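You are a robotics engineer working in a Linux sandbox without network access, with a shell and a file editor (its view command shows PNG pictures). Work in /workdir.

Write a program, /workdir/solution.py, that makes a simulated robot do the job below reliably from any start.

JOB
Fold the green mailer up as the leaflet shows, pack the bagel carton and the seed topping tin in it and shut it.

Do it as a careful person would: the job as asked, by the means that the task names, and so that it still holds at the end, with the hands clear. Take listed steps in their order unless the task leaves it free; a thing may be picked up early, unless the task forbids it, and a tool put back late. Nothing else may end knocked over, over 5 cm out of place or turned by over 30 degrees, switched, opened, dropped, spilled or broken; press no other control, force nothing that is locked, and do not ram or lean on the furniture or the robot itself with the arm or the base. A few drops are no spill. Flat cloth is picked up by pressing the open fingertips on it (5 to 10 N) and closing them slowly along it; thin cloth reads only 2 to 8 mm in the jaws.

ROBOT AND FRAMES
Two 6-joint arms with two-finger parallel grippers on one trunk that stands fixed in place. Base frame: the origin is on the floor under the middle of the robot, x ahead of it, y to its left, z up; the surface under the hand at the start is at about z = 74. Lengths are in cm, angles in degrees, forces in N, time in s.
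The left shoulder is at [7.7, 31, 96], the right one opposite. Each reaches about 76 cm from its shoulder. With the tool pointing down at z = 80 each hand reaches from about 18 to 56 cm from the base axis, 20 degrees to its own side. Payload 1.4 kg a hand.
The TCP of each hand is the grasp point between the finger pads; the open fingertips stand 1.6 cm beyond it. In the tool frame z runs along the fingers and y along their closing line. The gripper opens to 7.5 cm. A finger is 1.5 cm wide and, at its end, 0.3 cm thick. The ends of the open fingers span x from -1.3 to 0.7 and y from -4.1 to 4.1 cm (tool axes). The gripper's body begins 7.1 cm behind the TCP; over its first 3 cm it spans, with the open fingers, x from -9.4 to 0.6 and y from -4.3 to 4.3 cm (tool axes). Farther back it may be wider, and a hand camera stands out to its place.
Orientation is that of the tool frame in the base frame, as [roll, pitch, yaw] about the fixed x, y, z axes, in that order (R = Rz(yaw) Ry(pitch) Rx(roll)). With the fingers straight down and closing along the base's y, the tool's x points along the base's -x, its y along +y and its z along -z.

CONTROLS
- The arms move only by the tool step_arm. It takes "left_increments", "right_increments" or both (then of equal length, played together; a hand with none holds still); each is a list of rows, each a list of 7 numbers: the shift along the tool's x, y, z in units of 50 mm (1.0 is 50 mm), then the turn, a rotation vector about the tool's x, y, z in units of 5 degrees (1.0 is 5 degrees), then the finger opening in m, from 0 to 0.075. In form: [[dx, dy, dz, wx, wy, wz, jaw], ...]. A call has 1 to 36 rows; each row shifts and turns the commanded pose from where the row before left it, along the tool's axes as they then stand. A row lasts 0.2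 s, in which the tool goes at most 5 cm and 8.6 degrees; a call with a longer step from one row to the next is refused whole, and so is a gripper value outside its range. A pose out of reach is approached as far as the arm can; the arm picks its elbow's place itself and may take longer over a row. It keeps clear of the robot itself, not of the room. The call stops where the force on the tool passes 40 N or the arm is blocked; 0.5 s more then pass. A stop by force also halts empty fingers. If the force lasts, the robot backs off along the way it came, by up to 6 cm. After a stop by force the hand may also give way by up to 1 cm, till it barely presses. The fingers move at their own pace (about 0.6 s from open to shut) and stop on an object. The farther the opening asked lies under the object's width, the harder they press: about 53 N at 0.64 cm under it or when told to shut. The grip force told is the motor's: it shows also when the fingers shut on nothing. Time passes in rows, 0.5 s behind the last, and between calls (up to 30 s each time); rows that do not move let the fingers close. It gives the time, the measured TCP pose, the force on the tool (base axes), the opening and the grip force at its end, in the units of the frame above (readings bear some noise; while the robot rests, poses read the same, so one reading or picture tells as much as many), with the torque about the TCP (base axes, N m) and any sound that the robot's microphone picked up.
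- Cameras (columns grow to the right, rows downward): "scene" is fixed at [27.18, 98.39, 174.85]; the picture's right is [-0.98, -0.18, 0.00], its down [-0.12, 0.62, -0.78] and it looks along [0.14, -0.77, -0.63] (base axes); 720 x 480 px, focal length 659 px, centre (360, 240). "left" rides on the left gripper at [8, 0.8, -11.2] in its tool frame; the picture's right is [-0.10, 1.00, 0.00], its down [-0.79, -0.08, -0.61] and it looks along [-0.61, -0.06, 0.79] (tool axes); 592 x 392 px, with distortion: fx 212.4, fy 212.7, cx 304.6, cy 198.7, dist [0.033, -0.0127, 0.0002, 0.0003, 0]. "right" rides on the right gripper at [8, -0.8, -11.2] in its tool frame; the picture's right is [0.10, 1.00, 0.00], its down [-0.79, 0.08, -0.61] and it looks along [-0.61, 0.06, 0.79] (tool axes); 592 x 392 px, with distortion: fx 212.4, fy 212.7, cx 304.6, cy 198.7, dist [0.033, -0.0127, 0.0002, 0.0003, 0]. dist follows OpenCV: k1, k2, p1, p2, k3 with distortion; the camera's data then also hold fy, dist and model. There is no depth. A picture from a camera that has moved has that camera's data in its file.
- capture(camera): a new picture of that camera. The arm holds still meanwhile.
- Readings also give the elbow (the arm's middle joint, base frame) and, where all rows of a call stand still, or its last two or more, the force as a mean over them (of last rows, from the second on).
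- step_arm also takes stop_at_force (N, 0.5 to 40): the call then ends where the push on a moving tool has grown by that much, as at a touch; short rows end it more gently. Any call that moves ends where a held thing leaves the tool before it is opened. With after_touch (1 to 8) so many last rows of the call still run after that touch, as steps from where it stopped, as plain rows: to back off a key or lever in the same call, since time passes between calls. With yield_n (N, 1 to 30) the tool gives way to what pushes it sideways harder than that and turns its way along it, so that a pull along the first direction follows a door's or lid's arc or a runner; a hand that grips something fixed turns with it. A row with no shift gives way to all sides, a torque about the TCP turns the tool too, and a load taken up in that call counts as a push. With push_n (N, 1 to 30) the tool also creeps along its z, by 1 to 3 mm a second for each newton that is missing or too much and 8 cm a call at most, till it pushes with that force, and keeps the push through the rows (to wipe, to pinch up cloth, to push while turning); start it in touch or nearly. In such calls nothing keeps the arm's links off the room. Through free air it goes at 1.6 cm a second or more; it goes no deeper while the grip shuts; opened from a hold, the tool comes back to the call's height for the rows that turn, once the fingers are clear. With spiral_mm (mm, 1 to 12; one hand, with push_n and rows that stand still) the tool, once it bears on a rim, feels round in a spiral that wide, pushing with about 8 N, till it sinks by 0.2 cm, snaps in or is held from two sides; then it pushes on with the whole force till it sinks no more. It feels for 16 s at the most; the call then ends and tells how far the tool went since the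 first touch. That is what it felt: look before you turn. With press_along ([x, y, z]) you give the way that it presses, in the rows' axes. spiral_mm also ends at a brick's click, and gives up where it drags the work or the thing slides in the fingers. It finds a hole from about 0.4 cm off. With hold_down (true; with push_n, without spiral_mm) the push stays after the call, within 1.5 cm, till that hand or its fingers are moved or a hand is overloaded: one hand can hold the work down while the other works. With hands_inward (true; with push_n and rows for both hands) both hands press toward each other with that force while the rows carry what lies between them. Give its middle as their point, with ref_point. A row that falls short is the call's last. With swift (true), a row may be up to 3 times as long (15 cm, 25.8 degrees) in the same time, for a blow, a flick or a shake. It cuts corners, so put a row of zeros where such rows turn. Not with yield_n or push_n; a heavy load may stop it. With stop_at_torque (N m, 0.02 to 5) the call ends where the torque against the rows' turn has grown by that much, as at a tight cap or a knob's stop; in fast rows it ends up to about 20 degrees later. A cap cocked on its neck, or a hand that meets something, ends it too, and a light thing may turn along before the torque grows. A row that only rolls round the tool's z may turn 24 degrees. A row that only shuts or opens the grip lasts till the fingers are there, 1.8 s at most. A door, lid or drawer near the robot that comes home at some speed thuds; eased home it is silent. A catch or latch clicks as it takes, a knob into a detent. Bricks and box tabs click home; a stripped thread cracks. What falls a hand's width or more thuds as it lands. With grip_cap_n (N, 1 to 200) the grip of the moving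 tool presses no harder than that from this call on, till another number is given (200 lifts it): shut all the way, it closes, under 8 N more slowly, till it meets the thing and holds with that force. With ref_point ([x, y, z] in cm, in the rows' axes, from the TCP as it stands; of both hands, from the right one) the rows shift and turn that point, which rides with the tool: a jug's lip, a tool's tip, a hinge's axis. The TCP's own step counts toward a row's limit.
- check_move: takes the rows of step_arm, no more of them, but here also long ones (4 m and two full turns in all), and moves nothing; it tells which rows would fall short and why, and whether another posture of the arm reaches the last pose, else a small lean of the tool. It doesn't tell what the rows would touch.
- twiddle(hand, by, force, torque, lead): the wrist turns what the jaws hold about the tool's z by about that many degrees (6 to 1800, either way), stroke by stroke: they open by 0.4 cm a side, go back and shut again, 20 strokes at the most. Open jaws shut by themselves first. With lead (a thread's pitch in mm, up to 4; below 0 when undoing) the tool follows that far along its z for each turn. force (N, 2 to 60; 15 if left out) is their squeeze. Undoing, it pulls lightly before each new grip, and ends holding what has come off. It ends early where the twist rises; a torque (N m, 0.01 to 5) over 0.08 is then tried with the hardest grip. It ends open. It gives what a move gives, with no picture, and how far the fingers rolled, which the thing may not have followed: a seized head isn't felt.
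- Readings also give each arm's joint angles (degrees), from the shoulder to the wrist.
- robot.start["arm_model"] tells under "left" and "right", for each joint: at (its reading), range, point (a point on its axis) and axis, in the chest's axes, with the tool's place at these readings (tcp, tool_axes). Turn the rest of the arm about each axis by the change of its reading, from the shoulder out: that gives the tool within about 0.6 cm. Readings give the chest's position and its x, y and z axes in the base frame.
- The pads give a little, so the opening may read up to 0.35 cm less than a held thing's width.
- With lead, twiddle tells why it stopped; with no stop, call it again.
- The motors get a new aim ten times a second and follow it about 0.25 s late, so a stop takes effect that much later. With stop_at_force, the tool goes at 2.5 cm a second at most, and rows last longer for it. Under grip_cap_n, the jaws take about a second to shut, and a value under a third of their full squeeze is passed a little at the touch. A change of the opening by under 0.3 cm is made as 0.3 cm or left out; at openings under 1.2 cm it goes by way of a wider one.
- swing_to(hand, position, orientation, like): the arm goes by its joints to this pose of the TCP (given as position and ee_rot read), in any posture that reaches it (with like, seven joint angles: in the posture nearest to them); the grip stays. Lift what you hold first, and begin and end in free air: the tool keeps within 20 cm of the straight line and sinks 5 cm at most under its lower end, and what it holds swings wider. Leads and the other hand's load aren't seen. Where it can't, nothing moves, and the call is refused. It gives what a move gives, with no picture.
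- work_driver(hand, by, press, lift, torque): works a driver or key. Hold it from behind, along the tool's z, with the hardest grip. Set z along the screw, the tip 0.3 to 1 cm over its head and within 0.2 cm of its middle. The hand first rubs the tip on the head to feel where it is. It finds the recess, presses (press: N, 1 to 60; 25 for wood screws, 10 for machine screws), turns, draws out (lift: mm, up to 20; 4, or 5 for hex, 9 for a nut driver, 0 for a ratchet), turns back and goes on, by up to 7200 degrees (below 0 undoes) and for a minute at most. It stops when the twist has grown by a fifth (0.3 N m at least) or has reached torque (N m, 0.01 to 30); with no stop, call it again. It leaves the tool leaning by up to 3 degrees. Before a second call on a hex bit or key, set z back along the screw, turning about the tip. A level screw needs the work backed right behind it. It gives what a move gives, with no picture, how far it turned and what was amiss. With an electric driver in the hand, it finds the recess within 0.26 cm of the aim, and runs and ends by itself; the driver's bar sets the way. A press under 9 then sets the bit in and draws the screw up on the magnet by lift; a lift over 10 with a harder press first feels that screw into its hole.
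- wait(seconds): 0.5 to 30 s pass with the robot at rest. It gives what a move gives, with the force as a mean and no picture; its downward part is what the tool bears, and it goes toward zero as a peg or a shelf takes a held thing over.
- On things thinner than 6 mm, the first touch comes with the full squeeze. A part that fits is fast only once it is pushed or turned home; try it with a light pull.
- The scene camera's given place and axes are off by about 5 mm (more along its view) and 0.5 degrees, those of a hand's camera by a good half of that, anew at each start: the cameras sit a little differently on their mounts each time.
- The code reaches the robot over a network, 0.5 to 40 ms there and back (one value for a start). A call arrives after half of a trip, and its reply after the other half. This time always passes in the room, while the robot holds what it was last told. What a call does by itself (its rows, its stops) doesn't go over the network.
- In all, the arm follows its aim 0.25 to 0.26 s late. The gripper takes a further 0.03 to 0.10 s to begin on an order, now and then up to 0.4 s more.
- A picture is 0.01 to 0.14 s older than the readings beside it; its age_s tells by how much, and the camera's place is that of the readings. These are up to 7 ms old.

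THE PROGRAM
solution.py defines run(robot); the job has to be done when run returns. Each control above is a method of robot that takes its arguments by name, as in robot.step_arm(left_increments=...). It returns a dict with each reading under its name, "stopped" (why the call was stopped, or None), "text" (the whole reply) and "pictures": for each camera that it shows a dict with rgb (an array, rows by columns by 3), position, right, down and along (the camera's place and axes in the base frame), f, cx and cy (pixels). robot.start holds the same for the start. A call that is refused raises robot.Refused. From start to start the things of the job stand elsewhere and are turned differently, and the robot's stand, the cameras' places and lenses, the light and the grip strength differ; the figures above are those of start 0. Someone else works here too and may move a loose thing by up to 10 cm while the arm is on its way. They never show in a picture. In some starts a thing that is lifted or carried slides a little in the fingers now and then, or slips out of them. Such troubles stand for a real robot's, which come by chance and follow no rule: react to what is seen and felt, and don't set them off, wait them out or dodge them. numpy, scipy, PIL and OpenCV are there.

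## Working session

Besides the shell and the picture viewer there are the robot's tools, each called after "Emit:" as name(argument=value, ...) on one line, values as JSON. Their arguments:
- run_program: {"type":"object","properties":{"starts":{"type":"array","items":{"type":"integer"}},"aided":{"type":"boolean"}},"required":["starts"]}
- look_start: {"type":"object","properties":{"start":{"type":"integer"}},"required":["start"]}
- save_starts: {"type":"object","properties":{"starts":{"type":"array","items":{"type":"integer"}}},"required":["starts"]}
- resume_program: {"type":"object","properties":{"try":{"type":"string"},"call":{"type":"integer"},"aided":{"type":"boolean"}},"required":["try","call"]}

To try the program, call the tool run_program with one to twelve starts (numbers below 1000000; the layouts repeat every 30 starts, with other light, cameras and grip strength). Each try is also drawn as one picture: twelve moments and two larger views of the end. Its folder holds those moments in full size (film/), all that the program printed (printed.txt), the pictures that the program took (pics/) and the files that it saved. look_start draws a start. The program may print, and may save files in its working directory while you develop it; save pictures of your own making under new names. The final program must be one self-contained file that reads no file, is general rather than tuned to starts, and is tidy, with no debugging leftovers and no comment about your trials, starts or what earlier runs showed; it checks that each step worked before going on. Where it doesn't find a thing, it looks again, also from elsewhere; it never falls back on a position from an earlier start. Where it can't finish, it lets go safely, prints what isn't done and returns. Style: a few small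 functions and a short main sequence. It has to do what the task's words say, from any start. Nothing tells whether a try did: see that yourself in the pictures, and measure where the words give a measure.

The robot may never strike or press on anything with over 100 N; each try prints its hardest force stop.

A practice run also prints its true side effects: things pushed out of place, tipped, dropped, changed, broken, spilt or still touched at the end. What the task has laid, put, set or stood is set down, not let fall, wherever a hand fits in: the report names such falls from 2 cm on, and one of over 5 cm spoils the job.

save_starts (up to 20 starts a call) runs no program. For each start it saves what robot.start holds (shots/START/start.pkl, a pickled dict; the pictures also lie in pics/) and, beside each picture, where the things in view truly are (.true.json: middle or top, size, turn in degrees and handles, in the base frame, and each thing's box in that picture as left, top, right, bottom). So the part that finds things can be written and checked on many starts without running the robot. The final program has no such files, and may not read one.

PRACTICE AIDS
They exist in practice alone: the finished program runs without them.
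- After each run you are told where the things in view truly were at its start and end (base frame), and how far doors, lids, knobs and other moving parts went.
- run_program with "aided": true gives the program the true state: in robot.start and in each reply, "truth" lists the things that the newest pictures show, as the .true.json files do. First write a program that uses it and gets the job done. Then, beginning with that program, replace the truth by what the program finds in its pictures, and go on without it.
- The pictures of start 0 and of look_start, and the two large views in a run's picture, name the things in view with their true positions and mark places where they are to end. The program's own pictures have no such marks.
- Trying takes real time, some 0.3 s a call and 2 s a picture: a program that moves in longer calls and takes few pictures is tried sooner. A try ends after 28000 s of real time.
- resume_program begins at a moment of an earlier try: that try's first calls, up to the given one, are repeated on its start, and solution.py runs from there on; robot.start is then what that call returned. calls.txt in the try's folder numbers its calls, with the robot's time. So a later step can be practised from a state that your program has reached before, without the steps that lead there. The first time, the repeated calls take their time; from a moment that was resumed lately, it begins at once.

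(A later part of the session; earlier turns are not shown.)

```bash
cd /workdir && cat src/c_flat.py
```

```text
# ---------------------------------------------------------------- the mailer's shape

CARD, WALL, LID = 0.3, 6.3, 10.97
FRONT, BACK, SIDE, EAR, WING = -5.65, 5.66, 9.32, 9.0, 8.22     # where the creases lie


def whole(half):
    return half + [(-u, v) for u, v in half[::-1]]


def cut_panels():
    """{name: (parent, point on the crease, way it points, outline)} of the flat blank."""
    ear = [(EAR, 5.9), (13.9, 5.9), (14.25, 6.4), (14.25, 10.25), (11.8, 11.55), (EAR, 11.72)]
    panels = {
        "floor": (None, Y, Y, whole([(SIDE, FRONT), (SIDE, BACK)])),
        "front": ("floor", FRONT * Y, -Y, whole([(0.2, -10.9), (0.75, -11.2), (1.05, -11.95), (EAR, -11.95), (EAR, FRONT)])),
        "back": ("floor", BACK * Y, Y, whole([(EAR, BACK), (EAR, 11.96)])),
        "lid": ("back", 11.96 * Y, Y, whole([(WING, 11.96), (WING, 22.93)])),
        "tuck": ("lid", 22.93 * Y, Y, whole([(7.8, 22.93), (7.8, 26.6), (7.65, 27.37), (7.21, 28.01), (6.57, 28.45), (5.8, 28.6)]))}
    for side, out in (("left ", -X), ("right ", X)):
        for name, parent, outline in [
                ("front ear", "front", [(u, -v) for u, v in ear]), ("back ear", "back", ear),
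                ("outer", "floor", [(SIDE, -5.75), (15.63, -5.75), (15.63, 5.75), (SIDE, 5.75)]),
                ("top", side + "outer", [(15.63, -5.4), (16.32, -5.37), (16.32, 5.37), (15.63, 5.4)]),
                ("inner", side + "top", [(16.32, -5.37), (22.45, -5.1), (22.45, 5.1), (16.32, 5.37)]),
                ("wing", "lid", [(WING, 12.15), (9.5, 12.55), (10.7, 13.2), (11.8, 14.2), (12.8, 15.5), (13.65, 17), (13.65, 20.25), (WING, 22.25)])]:
            panels[side + name] = parent, outline[0][0] * out, out, [(u * out[0], v) for u, v in outline]
    return panels


def along_edges(outline, step=0.6):
    """Points round an outline, and the outward normals there (zero at its corners)."""
    corners = np.c_[outline, np.full(len(outline), CARD / 2)]
    sense, points, normals = np.sign(cv2.contourArea(np.float32(outline), True)), [], []
    for a, b in zip(corners, np.roll(corners, -1, 0)):
        n = int(np.linalg.norm(b - a) / step)
        points += [a] + [a + (b - a) * (k + 0.5) / n for k in range(n)]
        normals += [0 * Z] + [sense * np.cross(unit(b - a), Z)] * n
    return np.array(points), np.array(normals)


PANELS = cut_panels()
EDGES = {name: along_edges(panel[3]) for name, panel in PANELS.items()}
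SLOT = {name: 2 + i for i, name in enumerate(PANELS)}   # a state is x, y, yaw and the creases' angles


def place_of(state):
    """Origin and axes of the mailer's frame."""
    return np.array([state[0], state[1], TABLE]), turn(Z, state[2])


def flat(x, y, yaw):
    return np.r_[x, y, yaw, np.zeros(len(PANELS) - 1)]


class Shape:
    """The edges of all panels in the room, and how each number of the state moves them."""

    def __init__(self, state):
        origin, axes = place_of(state)
        frames = {"floor": (origin, axes, [(2, origin, Z)])}
        for name, (parent, crease, out, _) in list(PANELS.items())[1:]:
            (p, r, joints), crease, axis = frames[parent], crease + CARD / 2 * Z, np.cross(out, Z)
            folded = r @ turn(axis, state[SLOT[name]])
            frames[name] = p + (r - folded) @ crease, folded, joints + [(SLOT[name], p + r @ crease, r @ axis)]
        self.frames = frames
        self.rims = [p + EDGES[name][0] @ r.T for name, (p, r, _) in frames.items()]
        self.points = np.vstack(self.rims)

    def details(self):
        """For each edge point: its outward normal, its face's normal and its shift by each number."""
        normals, faces, slopes = [], [], []
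        for points, (name, (_, r, joints)) in zip(self.rims, self.frames.items()):
            normals.append(EDGES[name][1] @ r.T)
            faces.append(np.tile(r[:, 2], (len(points), 1)))
            slopes.append(np.tile(np.eye(3, 2 + len(PANELS)) * [[1], [1], [0]], (len(points), 1, 1)))
            for slot, pivot, axis in joints:
                slopes[-1][..., slot] = np.cross(axis, points - pivot) * RAD
        return np.vstack(normals), np.vstack(faces), np.vstack(slopes)

    def draw(self, pixels, size):
        """The silhouette, given the pixels of all edge points."""
        mask, at = np.zeros(size, np.uint8), 0
        for rim in self.rims:
            cv2.fillPoly(mask, [(pixels[at:at + len(rim)].clip(-2000, 2000) * 8).astype(np.int32)], 1, shift=3)
            at += len(rim)
        return mask


# ---------------------------------------------------------------- seeing

class View:
    """A picture with its camera; the camera's pose follows the calibration."""

    def __init__(self, name, picture, arm):
        self.name, self.picture, self.arm = name, picture, arm
        self.given = np.array(picture["position"]), np.array([picture[k] for k in ("right", "down", "along")]).T
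        self.place, self.axes = self.given
        self.play = np.repeat([0.06, 0.13] if arm else [0.03, 0.02], 3)
        self.rgb = cv2.GaussianBlur(picture["rgb"].astype(np.float32), (0, 0), 0.7)
        self.red = self.rgb[..., 0].copy()
        self.green = (self.rgb @ np.float32([-0.6, 1, -0.4])) / (self.rgb.sum(-1) + 30)
        self.vote = np.float32(self.green > 0.055) - ((self.green < 0.03) & (self.red > 70))
        if arm:
            p, r = arm.reading
            self.q, self.given = arm.q.copy(), (r.T @ (self.place - p) - TIP, r.T @ self.axes)

    def correct(self, errors):
        """Places the camera by the shift and turn of its mount; gives how all the errors move it."""
        place, axes = self.given[0] + errors[-6:-3], rotation(errors[-3:]) @ self.given[1]
        if not self.arm:
            self.place, self.axes = place, axes
            return np.eye(6)
        arm = self.arm
        tip, r = arm.pose(self.q)
        self.place, self.axes = tip + r @ place, r @ axes
        joints = arm.jacobian(self.q + arm.offset, self.place - arm.shift)
        joints[:3] -= arm.jacobian(HOME, arm.chain(HOME)[0])[:3]
        return np.hstack([joints, np.kron(np.eye(2), r)])

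    def project(self, points):
        d, c = (points - self.place) @ self.axes, self.picture
        xy = d[..., :2] / np.maximum(d[..., 2:], 0.1)
        if "dist" in c:
            r2 = np.minimum((xy ** 2).sum(-1, keepdims=True), 3.2)
            xy = xy * (1 + c["dist"][0] * r2 + c["dist"][1] * r2 ** 2)
        return xy * [c["f"], c.get("fy", c["f"])] + [c["cx"] - 0.5, c["cy"] - 0.5]

    def scale(self, point):
        """Pixels to a centimetre."""
        return self.picture["f"] / np.linalg.norm(point - self.place)

    def plan(self, image, height, step):
        """An image as seen from above at a height over the table: x runs along the rows, from CORNER."""
        grid = np.stack([*np.meshgrid(*np.arange(0, 160, step) + CORNER[:, None]), np.full((int(160 / step),) * 2, TABLE + height)], -1)
        return cv2.remap(image, np.float32(self.project(grid)), None, cv2.INTER_LINEAR)

    def overlap(self, shape):
        """Green less light area, in square cm, that a shape would cover."""
        return (self.vote * shape.draw(self.project(shape.points), self.vote.shape)).sum() / self.scale(shape.points[0]) ** 2

    def find_edges(self, pixels, normals, reach):
        """How far along each normal green card gives way to something lighter, NaN where nowhere."""
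        s = np.arange(-reach - 4, reach + 4.01, 0.5)
        line = pixels[:, None] + s[:, None] * normals[:, None]
        green, red = sample(self.green, line), sample(self.red, line)
        rise = red[:, 10:-6] - red[:, 6:-10]
        fits = (green[:, :-16] > 0.055) & (green[:, 16:] < 0.04) & (red[:, 16:] > 1.5 * red[:, :-16])
        score = np.nan_to_num(np.where(fits, rise / (red[:, 16:] + 1), 0)) * (1 - 0.3 * np.abs(s[8:-8]) / reach)
        i, best = np.arange(len(pixels)), score.argmax(1)
        j = best.clip(1, score.shape[1] - 2)
        a, b, c = rise[i, j - 1], rise[i, j], rise[i, j + 1]
        found = s[8:-8][j] + 0.5 * np.clip(0.5 * (a - c) / np.minimum(a - 2 * b + c, -1e-6), -1, 1)
        return np.where((score[i, best] > 0.12) & (j == best), found, np.nan)

    def misses(self, shape, reach):
        """By how many pixels the silhouette misses, and how the state and the camera's shift and turn move it."""
        normals, faces, slopes = shape.details()
        pixels = self.project(shape.points)
        lens = np.stack([self.project(shape.points + 0.01 * e) - pixels for e in np.eye(3)], 1) / 0.01
        across = unit(np.einsum("ni,nij->nj", np.cross(faces, normals), lens)[:, ::-1] * [1, -1])
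        pull = np.einsum("nij,nj->ni", lens, across)
        outward = np.sign((pull * normals).sum(1, keepdims=True))
        across, pull = across * outward, pull * outward
        cover = shape.draw(pixels, self.red.shape)
        pixels = pixels + across * CARD / 2 * np.abs((pull * faces).sum(1, keepdims=True))
        free = (sample(cover, pixels + 2.5 * across) == 0) & (sample(cover, pixels + 5 * across) == 0)
        miss = np.full(len(pixels), np.nan)
        miss[free] = self.find_edges(pixels[free], across[free], reach)
        seen = np.isfinite(miss)
        pull = pull[seen]
        return miss[seen], np.einsum("ni,nij->nj", pull, slopes[seen]), -np.c_[pull, np.cross(shape.points[seen] - self.place, pull) * RAD]


CORNER = np.array([-25.0, -80.0])


def sample(image, pixels):
    return map_coordinates(image, [pixels[..., 1], pixels[..., 0]], output=float, order=1, cval=np.nan)


def spot(views, state, yaws):
    """Rough state of the mailer: its silhouette, at these yaws, matched to plans of the table."""
    plans, best = [view.plan(view.vote, 0, 1.0) for view in views], (-np.inf,)
    for yaw in yaws:
        shape, match = Shape(np.r_[state[:2], yaw, state[3:]]), 0
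        for view, plan in zip(views, plans):
            rays = shape.points - view.place
            shadow = view.place + rays * (TABLE - view.place[2]) / rays[:, 2:]
            mask = np.float32(shape.draw(shadow[:, :2] - state[:2] + 36, (73, 73)))
            match = match + cv2.matchTemplate(plan, 2 * mask - cv2.dilate(mask, np.ones((5, 5))), cv2.TM_CCORR)
        row, column = np.unravel_index(match.argmax(), match.shape)
        best = max(best, (match.max(), *(CORNER + [column + 36, row + 36]), yaw))
    return np.r_[best[1:], state[3:]]


def fit(views, guess, spread, plays, reaches):
    """Moves the state and the cameras, within their spreads, until the silhouette lies on the card's edges.
    Gives the state, how many edge points fit, and the weight of the fit."""
    n = len(guess)
    prior = 1 / np.concatenate([spread, *plays]) ** 2
    total = np.zeros(len(prior))
    for reach in reaches:
        shape, misses, slopes, widths = Shape(guess + total[:n]), [], [], []
        for i, view in enumerate(views):
            pixels = np.clip(reach * view.scale(shape.points.mean(0)), 3, 32)
            miss, by_state, by_camera = view.misses(shape, round(pixels))
            misses.append(miss)
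            slopes.append(np.c_[by_state, np.kron(np.eye(len(views))[i], by_camera)])
            widths.append(np.full(len(miss), pixels / 5))
        miss, slope, width = map(np.concatenate, (misses, slopes, widths))
        step = np.zeros(len(prior))
        for _ in range(5):
            weight = 1 / (width ** 2 + (miss - slope @ step) ** 2) / 3
            normal = slope.T @ (slope * weight[:, None])
            step = np.linalg.solve(normal + np.diag(prior), slope.T @ (weight * miss) - prior * total)
        total += step
        for view, change in zip(views, step[n:].reshape(-1, 6)):
            view.place, view.axes = view.place + change[:3], rotation(change[3:]) @ view.axes
    return guess + total[:n], int((np.abs(miss - slope @ step) < 1).sum()), normal


class Eyes:
    """Takes pictures and keeps the errors of the arms and cameras, measured on the flat blank."""

    SLOTS = {"left": slice(0, 12), "right": slice(12, 24), "scene": slice(24, 30)}
    SPREAD = np.array([0.5, 0.5, 0.5, 3, 2, 3, 0.3, 0.3, 0.3, 0.35, 0.35, 0.35] * 2 + [0.6] * 3 + [0.5] * 3)

    def __init__(self, hands):
        self.hands, self.errors, self.records = hands, np.zeros(30), []

    def take(self, name):
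        reply = self.hands.robot.capture(camera=name)
        view = View(name, reply["pictures"][name], getattr(self.hands, name, None))
        view.correct(self.errors[self.SLOTS[name]])
        keep(view, reply)  # dev
        return view

    def calibrate(self, views, state):
        """Fits the errors and the flat blank's pose to these views and to all earlier ones."""
        origin, axes = place_of(state)
        group = []
        for view in views:
            _, count, weight = fit([view], state, np.full(len(state), 1e-4), [np.repeat([1.5, 3.0], 3)], (4, 2.5, 1.5, 1, 0.5, 0.3, 0.3))
            if count > 40:
                noise = np.linalg.inv(weight[-6:, -6:] + 1e-6 * np.eye(6)) + np.diag(view.play ** 2)
                group.append((view, axes.T @ (view.place - origin), axes.T @ view.axes, np.linalg.inv(noise)))
        self.records.append((state[:3].copy(), group))
        for _ in range(4):
            size = 30 + 3 * len(self.records)
            normal = np.diag(np.r_[1 / self.SPREAD ** 2, np.full(size - 30, 1e-3)])
            right = np.r_[-self.errors / self.SPREAD ** 2, np.zeros(size - 30)]
            for i, (at, records) in enumerate(self.records):
                origin, axes = place_of(at)
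                for view, place, tilt, weight in records:
                    slope = np.zeros((6, size))
                    slope[:, self.SLOTS[view.name]] = view.correct(self.errors[self.SLOTS[view.name]])
                    slope[:, 30 + 3 * i:33 + 3 * i] = -np.c_[np.eye(6)[:, :2], np.r_[np.cross(Z, axes @ place) * RAD, Z]]
                    miss = np.r_[origin + axes @ place - view.place, rotvec(axes @ tilt @ view.axes.T)]
                    weight = weight / (1 + miss @ weight @ miss / 40)
                    normal += slope.T @ weight @ slope
                    right += slope.T @ weight @ miss
            step = np.linalg.solve(normal, right)
            self.errors += step[:30]
            for i, (at, _) in enumerate(self.records):
                at += step[30 + 3 * i:33 + 3 * i]
            for arm in self.hands.arms:
                arm.correct(self.errors[self.SLOTS[arm.side]][:6])
        note(f"calibrated on {len(group)}/{len(views)}", self.records[-1][0], self.errors)
        return flat(*self.records[-1][0])
```

```bash
cd /workdir && cat src/dev.py src/d_bench.py src/e_items.py src/f_place.py
```

```text
import pickle, time, os, io, copy
np.set_printoptions(precision=2, suppress=True, linewidth=250)
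LOG = open('log.txt', 'w')
DEV = dict(n=0, truth={}, origin=None, views=[], dyn=[], states={}, bench=None, slow=False, fresh=set(), last='')
def note(*a): print(*a, file=LOG, flush=True)
def digest(reply):
    if 'truth' not in reply: return ''
    o = []
    for t in reply['truth']:
        DEV['truth'][t['name']] = t
        if t['name'] == 'green mailer':
            o.insert(0, 'M(%.1f %.1f %.0f%s)' % (*t['centre'][:2], t['yaw'], ' tilt%d' % t['tilt'] if t['tilt'] else ''))
        elif abs(t.get('now', 0)) > 1.4: o.append(''.join(w[0] for w in t['name'].split()[2:]) + '=%.0f' % t['now'])
    o = o[:1] + sorted(o[1:]); s = ' '.join(x for x in o if x not in DEV['fresh']); DEV['fresh'] = set(o)
    return s
def local(p):
    b = DEV['bench']
    if b is None or b.state is None or DEV.get('world'): return p
    o, r = place_of(b.state); return (p - o) @ r
def fmt(a, d=1): return '(' + ' '.join('%.*f' % (d, x) for x in a) + ')'
def snapshot():
    b = DEV['bench']
    if b is not None and hasattr(b.eyes, 'errors'):
        DEV['states'][DEV['n']] = copy.deepcopy(dict(arms=[a.__dict__ for a in b.hands.arms], errors=b.eyes.errors, items=[i.pose for i in DEV['items']],
                                                     bench={k: v for k, v in b.__dict__.items() if k not in ('hands', 'eyes')}))
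def trace(hands, reply, arms):
    DEV['n'] += 1
    s = ''
    for a in arms:
        p = a.pose()[0]; e = local(p) - local(a.pose(a.aim)[0])
        s += f" {a.side[0].upper()}{fmt(local(p))} e{fmt(e)} F{fmt(local(a.force) - local(0 * X), 0)} j{a.width:.1f}"
    extra = [l for l in reply['text'].split('\n') if not l.startswith(('time_s', 'left_', 'right_', 'chest', 'left joints', 'right joints', 'stops so far', 'stopped')) or any(k in l.lower() for k in ('click', 'sound', 'hear', 'thud', 'snap'))]
    note(DEV['n'], s, digest(reply), reply['stopped'] or '', extra or '')
    snapshot()
def keep(view, reply):
    DEV['n'] += 1
    s = digest(reply)
    if s: note(DEV['n'], ' ', view.name, s)
    pic = dict(view.picture); pic['rgb'] = None
    DEV['views'].append(dict(n=DEV['n'], name=view.name, picture=pic, place=view.place, axes=view.axes, truth=dict(DEV['truth']),
                             png=cv2.imencode('.png', view.picture['rgb'])[1] if DEV.get('png') else None))
    snapshot()
TNAME = {'front': 'front wall', 'back': 'back wall', 'lid': 'lid', 'tuck': 'tuck flap'}
for s_ in ('left', 'right'):
    TNAME.update({f'{s_} front ear': f'{s_} front ear', f'{s_} back ear': f'{s_} back ear', f'{s_} outer': f'{s_} outer wall', f'{s_} top': f'{s_} wall top', f'{s_} inner': f'{s_} inner wall', f'{s_} wing': f'{s_} lid wing'})
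def true_state():
    T = DEV['truth']; m = T['green mailer']; s = flat(*m['centre'][:2], m['yaw'])
    for k, n in TNAME.items(): s[SLOT[k]] = T.get('green mailer ' + n, {}).get('now', 0)
    return s
def short(k): return ''.join(w[0] for w in k.split()) if ' ' in k else k
def compare(b, count='', at=()):
    snapshot()
    if 'green mailer' not in DEV['truth']:
        return note('  SEE', fmt(b.state[:3]), count, ' '.join('%s=%.0f' % (short(k), b.angle(k)) for k in TNAME if k in at or abs(b.angle(k)) > 3))
    t = true_state(); e = b.state - t; e[2] = wrap(e[2])
    note('  SEE', fmt(b.state[:3]), 'err', fmt(e[:3], 2), count, ' '.join('%s=%.0f/%.0f' % (short(k), b.angle(k), t[SLOT[k]]) for k in TNAME if k in at or abs(e[SLOT[k]]) > 4),
         '!!' if np.linalg.norm(e[:2]) > 0.35 or abs(e[2]) > 1.5 else '')
def compare_item(item):
    t = DEV['truth'].get(item.name); snapshot()
    note('  ITEM', item.name[:5], None if item.pose is None else fmt(item.pose), t and fmt([*t['centre'], t['yaw']]))
def restore(robot, run, n):
    data = pickle.load(open(f'/workdir/runs/{run}/dev.pkl', 'rb')); views = [v for v in data['views'] if v['n'] <= n]; data = data['states'][n]
    if views: DEV['truth'] = views[-1]['truth']
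    hands = Hands.__new__(Hands); hands.robot = robot; hands.heard = ''; arms = []
    for d in data['arms']:
        a = Arm.__new__(Arm); a.__dict__.update(d); arms.append(a)
    hands.left, hands.right = hands.arms = tuple(arms)
    eyes = Eyes(hands); eyes.errors = data['errors']; DEV['n'] = n; note(digest(robot.start))
    b = DEV['bench'] = Bench(hands, eyes); b.__dict__.update(data['bench'])
    for item, pose in zip(DEV['items'], data['items']): item.pose = pose
    snapshot()
    return b
def finish():
    pickle.dump(dict(views=DEV['views'], states=DEV['states'], looks=DEV.get('looks')), open('dev.pkl', 'wb'))
def slow(b, on=True):
    def go(arm, *points, **style):
        for p in points:
            Bench.go(b, arm, p, **style); style.update(*p[3:])
    if on: DEV['go'] = go
    else: DEV.pop('go', None)

# ---------------------------------------------------------------- moves in the mailer's frame

def polar(radius, degrees):
    return radius * np.cos(degrees * RAD), radius * np.sin(degrees * RAD)


def raised(v, degrees):
    """The turn of the front or back wall about its crease."""
    return np.array([0, v, CARD / 2]), turn(X, np.sign(v) * degrees)


class Bench:
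    """The mailer as last seen, and fingertip moves in its frame, with u toward the moving arm's own side."""

    def __init__(self, hands, eyes):
        self.hands, self.eyes, self.state, self.home = hands, eyes, None, None

    def angle(self, crease):
        return self.state[SLOT[crease]]

    def expect(self, angles):
        for crease, angle in angles.items():
            self.state[SLOT[crease]] = angle

    def stretch(self):
        """The pitch to add at the back of a mailer that lies far off."""
        return 1.8 * max(self.state[0] - 40, 0)

    def look(self, *arms, at=()):
        """Measures the mailer anew with the scene camera and these hands; the creases in at may stand anyhow."""
        views = [self.eyes.take(name) for name in ["scene"] + [arm.side for arm in arms]]
        spread = np.r_[2, 2, 5, np.full(len(PANELS) - 1, 3.0)]
        spread[[SLOT[crease] for crease in at]] = 10
        DEV.setdefault('looks', []).append((DEV['n'], len(views), self.state.copy(), at))  # dev
        guesses = self.state, spot(views[:1], self.state, self.state[2] + np.arange(-24, 25, 4))
        fits = [fit(views, guess, spread, [view.play / 100 for view in views], (2.5, 1.5, 0.8))[0] for guess in guesses]
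        scores = [sum(view.overlap(Shape(state)) for view in views) for state in fits]
        state = fits[int(scores[1] > scores[0] + 30)]
        for crease in at:
            tries = [np.where(np.arange(len(state)) == SLOT[crease], angle, state) for angle in range(-30, 121, 6)]
            state = max(tries, key=lambda s: sum(view.overlap(Shape(s)) for view in views) - 0.02 * abs(s - self.state)[SLOT[crease]])
        self.state, count, _ = fit(views, state, spread, [view.play for view in views], (0.8, 0.4, 0.25))
        self.expect({wall: min(self.angle(wall), 88) for wall in ("front", "back")})
        compare(self, count, at)  # dev
        return views

    def way(self, arm, at, lean=0, pitch=0, roll=0, over=0, jaw=0, finger=0, force=None, fold=None):
        """A waypoint.  The fingers point to the middle by lean and to the back by pitch, and over turns
        them to the back after that; roll turns the camera from the front to the arm's side; finger 1
        or -1 puts that one fingertip there; fold (a point and a turn) carries all this along with a panel."""
        origin, axes = place_of(self.state)
        axes = axes * [arm.sign, 1, 1]
        r = turn(X, over) @ turn(Y, lean) @ turn(X, pitch) @ turn(Z, roll) @ frame(-Z, -Y)
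        tip = np.array(at, float) - finger * jaw / 2 * r[:, 1]
        if fold:
            tip, r = fold[0] + fold[1] @ (tip - fold[0]), fold[1] @ r
        return origin + axes @ tip, axes @ r * [1, arm.sign, 1], jaw, None if force is None else axes @ force

    def rows(self, arm, points, speed=4.0, **style):
        """Joint rows through points, each (u, v, w) or (u, v, w, {changes of style from here on})."""
        ways = []
        for point in points:
            style.update(*point[3:])
            ways.append(self.way(arm, point[:3], **style))
        return self.hands.line(arm, ways, speed)

    def go(self, arm, *points, **style):
        if len(points) > 1 and 'go' in DEV: return DEV['go'](arm, *points, **style)  # dev
        self.hands.play({arm: self.rows(arm, points, **style)})

    def press(self, arm, u, v, force=20, jaw=7, **style):
        """Holds the card down with both fingertips."""
        self.go(arm, (u, v, 3), (u, v, 1), (u, v, 0.1), *[(u, v, CARD, dict(force=-k * force * Z)) for k in (0.3, 0.6, 1)],
                jaw=jaw, **style)

    def rise(self, arm, by=6):
        p, r = arm.pose()
        self.hands.go(arm, (p, r), (p + Z, r), (p + by * Z, r))

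    def aside(self, arm, by=5):
        """Lifts the hand clear and takes it out to its own side, from where it sees the mailer."""
        self.rise(arm, by)
        self.go(arm, (19, -1, 14), lean=22, pitch=15, roll=60, jaw=7, fold=(Z, turn(Z, -arm.sign * (self.state[2] + 90))))

    def let_go(self, arm, jaw=4):
        self.hands.go(arm, arm.pose())
        self.hands.grip(arm, jaw)


def until(done, tries, what):
    """Counts tries for as long as a step isn't done."""
    for i in range(tries + 1):
        if done():
            return
        if i == tries:
            raise Trouble(what)
        yield i

# ---------------------------------------------------------------- the carton and the tin

class Item:
    """A thing to pack: its size, the hand that fetches it, and its (x, y, yaw) as last seen."""

    def __init__(self, name, size, side):
        self.name, self.size, self.side, self.pose = name, size, side, None
        self.round, self.hold = size[0] == size[1], 0.4 * size[2]
        if self.round:
            self.corners = np.array([[*polar(2.35, angle), size[2]] for angle in range(0, 360, 20)])
        else:
            self.corners = np.array([[i, j, k] for i in (-0.5, 0.5) for j in (-0.5, 0.5) for k in (0, 1)]) * size
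        self.radius = size[0] / 2 if self.round else np.hypot(*size[:2]) / 2

    def coloured(self, view):
        """The pixels of the tin's red label, or of the yellow carton."""
        r, g, b = np.moveaxis(view.rgb / (view.rgb.sum(-1, keepdims=True) + 30), -1, 0)
        mask = r - 2 * g + b > 0.12 if self.round else (g - b > 0.075) & (r > g) & (2 * g - r - b > 0.02)
        return cv2.morphologyEx(np.uint8(mask), cv2.MORPH_CLOSE, np.ones((3, 3)))

    def cover(self, view, vote, pose, floor):
        """The sum of a vote within the item's silhouette, and the silhouette's area."""
        origin, axes = place_of(pose)
        hull = cv2.convexHull(np.float32(view.project(origin + floor * Z + self.corners @ axes.T).clip(-50, 800)))[:, 0]
        low = np.floor(hull.min(0)).astype(int).clip(0)
        patch = vote[low[1]:int(hull[:, 1].max()) + 2, low[0]:int(hull[:, 0].max()) + 2]
        if not patch.size:
            return 0, 1
        mask = cv2.fillConvexPoly(np.zeros(np.multiply(patch.shape, 4), np.uint8), np.int32((hull - low) * 4 + 2), 1)
        return (patch * cv2.resize(np.float32(mask), patch.shape[::-1], interpolation=cv2.INTER_AREA)).sum(), cv2.contourArea(hull) + 1

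    def find(self, view, floor=0.0):
        """The item's pose in a view: its silhouette fitted to each patch of its colour.  None if none fits."""
        coloured, best = self.coloured(view), (0.45, None)
        plan = view.plan(coloured, floor + self.corners[:, 2].mean(), 0.5)
        _, _, stats, middles = cv2.connectedComponentsWithStats(plan)
        for outline in cv2.findContours(coloured, cv2.RETR_EXTERNAL, cv2.CHAIN_APPROX_SIMPLE)[0]:
            cv2.drawContours(coloured, [outline], 0, 1, -1)
        vote = np.where(coloured, 1.0, -1.0 * (view.rgb.max(-1) > 70))
        for area, (x, y) in zip(stats[1:, 4] / 4 / self.size[0] / self.size[1], CORNER + middles[1:] / 2):
            if 0.25 < area < 2.8 and 12 < x < 80 and abs(y) < 68:
                def score(pose):
                    return self.cover(view, vote, pose, floor)[0]
                pose = max((np.array([x, y, yaw]) for yaw in range(0, 180, 15)), key=score)
                for step in np.repeat([1, 0.5, 0.25, 0.12, 0.06], 3):
                    pose = max([pose, *(pose + step * np.vstack([np.diag([1, 1, 10]), -np.diag([1, 1, 10])]))], key=score)
                inside, size = self.cover(view, vote, pose, floor)
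                if inside / size > best[0]:
                    best = inside / size, pose
        return best[1]

    def grasp(self, arm, pose, leans=(12, 20, 5, 28, 36, 44)):
        """Fingertip place and tool axes that take the item across its width, and their lean; None if out of reach."""
        tip = np.array([*pose[:2], TABLE + self.hold])
        inward = np.arctan2(*(arm.points[0] - tip)[1::-1]) / RAD
        yaws = [inward] if self.round else sorted((pose[2], pose[2] + 180), key=lambda yaw: abs(wrap(yaw - inward - 35 * arm.sign)))
        for lean in leans:
            for yaw in yaws:
                r = turn(Z, yaw) @ turn(Y, lean) @ frame(-Z, X)
                if all(arm.reaches(tip + up * Z, r) for up in (0, 8)):
                    return tip, r, lean


def search(bench, item):
    """Finds the item with the scene camera, or else with its hand's camera from several places."""
    hands, arm = bench.hands, getattr(bench.hands, item.side)
    item.pose = item.find(bench.eyes.take("scene"))
    for i in until(lambda: item.pose is not None, 4, f"the {item.name} is not to be seen"):
        tip = np.array([(42, 36, 52, 34)[i], -arm.sign * (38, 24, 26, 52)[i], TABLE + 22])
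        hands.play({arm: hands.swing(arm, tip, reach_out(arm, tip), 7.5)})
        item.pose = item.find(bench.eyes.take(arm.side))
    compare_item(item)  # dev


def pick(bench, item):
    """Takes hold of the item where the hand's camera shows it; gives the fingers' lean."""
    hands, arm = bench.hands, getattr(bench.hands, item.side)
    for _ in range(8):
        before, grasp = item.pose, item.grasp(arm, item.pose)
        if grasp is None:
            raise Trouble(f"the {item.name} is out of reach")
        hands.play({arm: hands.swing(arm, grasp[0] + 7 * Z, grasp[1], 7.5)}, grip_cap_n=200)
        item.pose = item.find(bench.eyes.take(arm.side))
        compare_item(item)  # dev
        if item.pose is None:
            stand_back(hands, arm)
            search(bench, item)
        elif np.linalg.norm((item.pose - before)[:2]) < 2 and item.grasp(arm, item.pose, grasp[2:]):
            tip, r, lean = item.grasp(arm, item.pose, grasp[2:])
            hands.go(arm, (tip + 3 * Z, r), (tip + 2.5 * Z, r), (tip, r), speed=2)
            hands.settle(arm)
            if arm.pose()[0][2] < tip[2] + 0.45 and abs(hands.grip(arm, 0, 10) - item.size[1]) < 0.5:
                return lean
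            hands.grip(arm, 7.5)
            bench.rise(arm, 7)
    raise Trouble(f"the {item.name} could not be gripped")


def park(bench, item, room):
    """Moves the item, just off the table, to the nearest place with room round it."""
    hands, arm = bench.hands, getattr(bench.hands, item.side)
    lean = pick(bench, item)
    places = np.argwhere(room.T > item.radius + 4) + CORNER
    for x, y in sorted(places, key=lambda place: np.linalg.norm(place - item.pose[:2]))[::3]:
        grasp = item.grasp(arm, (x, y, 0), [lean])
        if grasp:
            (start, r0), (tip, r, _) = arm.pose(), grasp
            hands.go(arm, (start + 1.2 * Z, r0), (tip + 1.2 * Z, r), (tip + 0.1 * Z, r), speed=1.5)
            item.pose = np.array([x, y, 0])
            break
    hands.grip(arm, 7.5)
    bench.rise(arm, 8)


def pack(bench, item, floor):
    """Sets the item down in the tray, with the hand tipped forward to keep the wrist off the lid."""
    hands, arm = bench.hands, getattr(bench.hands, item.side)
    v, w = 0.6, floor + item.hold + 0.3
    style = dict(lean=pick(bench, item), roll=90, fold=(np.array([0, v, w]), turn(X, 9)))
    tip, r = arm.pose()
    hands.go(arm, (tip + 2 * Z, r), (tip + 8 * Z, r), speed=2)
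    hands.play({arm: hands.swing(arm, *bench.way(arm, (24, -2, 11), **style)[:2])})
    bench.go(arm, (10, -1, 10.5), (0, 0, 10), (0, v, 8.5), speed=2.5, **style)
    hands.settle(arm)
    bench.go(arm, (0, v, w + 1), (0, v, w), speed=1.2, **style)
    jaw = item.size[1] + 0.8
    hands.grip(arm, jaw)
    bench.go(arm, (0, v, w + 2), (0, v, 7), jaw=jaw, speed=2, **style)
    note('in tray', item.find(bench.eyes.take(arm.side), floor))  # dev
    bench.go(arm, (0, -1, 10.5), (26, -3, 13), jaw=jaw, speed=2, **style)

# ---------------------------------------------------------------- bringing the blank before the robot

def hub_of(state):
    """The middle of the smallest circle round the flat blank."""
    origin, axes = place_of(state)
    return origin + axes @ (4.8 * Y)


def reach_out(arm, tip):
    """Tool axes for a fingertip place, leaning out as far as the reach calls for."""
    return arm.facing(tip, np.clip(2.3 * (np.linalg.norm((tip - arm.points[0])[:2]) - 42), 8, 48))


def stand_back(hands, *arms):
    """Takes the hands to the sides, out of the scene camera's way."""
    tips = {arm: np.array([24, -arm.sign * 46, TABLE + 18]) for arm in arms}
    hands.play({arm: hands.swing(arm, tip, arm.facing(tip, 10)) for arm, tip in tips.items()})


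def survey(bench, views):
    """Looks at the flat blank in several postures, which tells the errors of the arms and cameras."""
    hands, middle = bench.hands, np.clip(place_of(bench.state)[0], [37, -7, 0], [44, 7, 99])
    for dx, dy, up, pitch, roll in [(-8, 22, 14, 25, 0), (4, 24, 10, 10, 60), (0, 16, 12, 35, -50), (-10, 16, 8, 15, 10)]:
        tips = {arm: middle + [dx, -arm.sign * dy, up] for arm in hands.arms}
        hands.play({arm: hands.swing(arm, tip, arm.facing(tip, pitch, roll * arm.sign), 0) for arm, tip in tips.items()})
        views = views + [bench.eyes.take(arm.side) for arm in hands.arms]
    bench.state = bench.eyes.calibrate(views, bench.state)
    compare(bench)  # dev


def table_edge(view):
    """How far ahead the table begins: the step to its colour, or the card's, in a plan."""
    rgb, vote = (view.plan(image, 0, 1.0)[50:110, 35:85] for image in (view.rgb, view.vote))
    bright = rgb.sum(-1) + 30
    warmth, bare = (rgb[..., 0] - rgb[..., 2]) / bright, (vote < 0) & (np.arange(50) > 26)
    top = (vote > 0) | (np.abs(warmth - np.median(warmth[bare])) < 0.03) & (bright > 0.6 * np.median(bright[bare]))
    return CORNER[0] + 39.5 + np.argmax([top[:, i:i + 3].sum() - top[:, i - 3:i].sum() for i in range(5, 27)])


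def working_state(view, state):
    """Where the blank is to lie: square before the robot, between the table's edge and the leaflet's green print."""
    green, shape = np.uint8(view.plan(view.vote, 0, 1.0) > 0.5), Shape(state)
    green[cv2.dilate(shape.draw(shape.points[:, :2] - CORNER, green.shape), np.ones((7, 7))) > 0] = 0
    x, y = (np.argwhere(cv2.erode(green, np.ones((2, 2))).T) + CORNER).T
    leaflet = x[(x > 58) & (np.abs(y) < 18)].min(initial=90)
    note('edge', table_edge(view), 'leaflet', leaflet)  # dev
    return flat(max(table_edge(view) + 10, np.clip(leaflet - 31.8, 35, 38.5)), 0, -90)


def room_for_items(state, goal):
    """A plan of how far each place is from the blank's way to its goal and from the work at its sides."""
    taken = np.zeros((160, 160), np.uint8)
    for k in np.linspace(0, 1, 6):
        shape = Shape(state)
        taken |= shape.draw((shape.points + k * (hub_of(goal) - hub_of(state)))[:, :2] - CORNER, taken.shape)
    x, y = np.meshgrid(*np.arange(160) + CORNER[:, None])
    taken |= (np.hypot(x - hub_of(goal)[0] + 1, y) < 26) | ((np.abs(x - goal[0]) < 6) & (np.abs(y) < 28))
    room = cv2.distanceTransform(1 - taken, cv2.DIST_L2, 5)
    return room, room * (np.abs(x - goal[0] - 3) < 7) * (np.abs(y) < 45)


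def touch_down(tip, r, force):
    return [(tip + Z, r), (tip, r), *[(tip, r, 0, -k * force * Z) for k in (0, 0.3, 0.6, 1)]]


def slide(bench, shift, spin):
    """Presses a fingertip of each hand on the flat blank, and shifts and turns it about its hub."""
    hands, state, ways = bench.hands, bench.state, {}
    press = 11 if abs(spin) > 20 or np.linalg.norm(shift) > 5 else 6
    for arm in hands.arms:
        tips = np.array([hub_of(state) + k * shift + turn(Z, state[2] + k * spin) @ (-2.8 * Y) + CARD * Z
                         + turn(Z, (k - 0.5) * spin) @ (-arm.sign * 11.5 * Y) for k in np.linspace(0, 1, 7)])
        pulls = np.vstack([0 * Z, unit(np.diff(tips, axis=0)) / 2])
        ways[arm] = [(tip, reach_out(arm, tip), 0, press * (pull - Z)) for tip, pull in zip(tips, pulls)]
    hands.play({arm: hands.swing(arm, way[0][0] + 5 * Z, way[0][1], 0) for arm, way in ways.items()})
    hands.play({arm: hands.line(arm, touch_down(*way[0][:2], press) + way, 1.2) for arm, way in ways.items()})
    for arm in hands.arms:
        tip, r = arm.pose()
        ways[arm] = [(tip, r, 0, -press * Z), (tip + 0.5 * Z, r), (tip + 6 * Z, r), (tip + 12 * Z, r, 7)]
    hands.play({arm: hands.line(arm, way) for arm, way in ways.items()})


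def find_blank(bench):
    """Finds the flat blank wherever it lies, in the scene camera and the hands' cameras together."""
    views = [bench.eyes.take(name) for name in ("scene", "left", "right")]
    guess = spot(views, flat(45, 0, 0), range(-180, 180, 4))
    bench.state = fit(views, guess, np.r_[2, 2, 5, np.full(len(guess) - 3, 1e-3)], [view.play for view in views], (2.5, 1.5, 0.8, 0.4))[0]
    compare(bench)  # dev


def bring(bench, goal):
    """Slides the blank to its goal.  It lags the fingers by a third, and is turned a little nearer to the robot."""
    def misses():
        spin = wrap(goal[2] - bench.state[2])
        return hub_of(goal) - hub_of(bench.state) - 2 * X * (abs(spin) > 25), spin
    for _ in until(lambda: np.all(np.abs(np.r_[misses()]) < [1, 1.5, 1, 3]), 16, "the blank does not slide"):
        shift, spin = misses()
        far = np.linalg.norm(shift)
        slide(bench, unit(shift) * min(1.4 * far, 13), np.clip(1.5 * spin, -75, 75) * (far < 7))
        find_blank(bench)


def lay_out(bench, items):
    """Finds everything, clears the items out of the way and lays the blank square before the robot."""
    hands = bench.hands
    stand_back(hands, *hands.arms)
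    scene = bench.eyes.take("scene")
    bench.state = spot([scene], flat(45, 0, 0), range(-180, 180, 4))
    survey(bench, [scene])
    goal = working_state(scene, bench.state)
    bench.home = np.array([min(goal[0], max(goal[0] - 2.8, 39)), 0, -90])
    note('goal', goal[:3])  # dev
    room, parking = room_for_items(bench.state, goal)
    stand_back(hands, *hands.arms)
    for item in items:
        search(bench, item)
        if sample(room, item.pose[None, :2] - CORNER)[0] < item.radius + 1.5:
            park(bench, item, parking)
    find_blank(bench)
    bring(bench, goal)
    stand_back(hands, *hands.arms)
    survey(bench, [bench.eyes.take("scene")])
```

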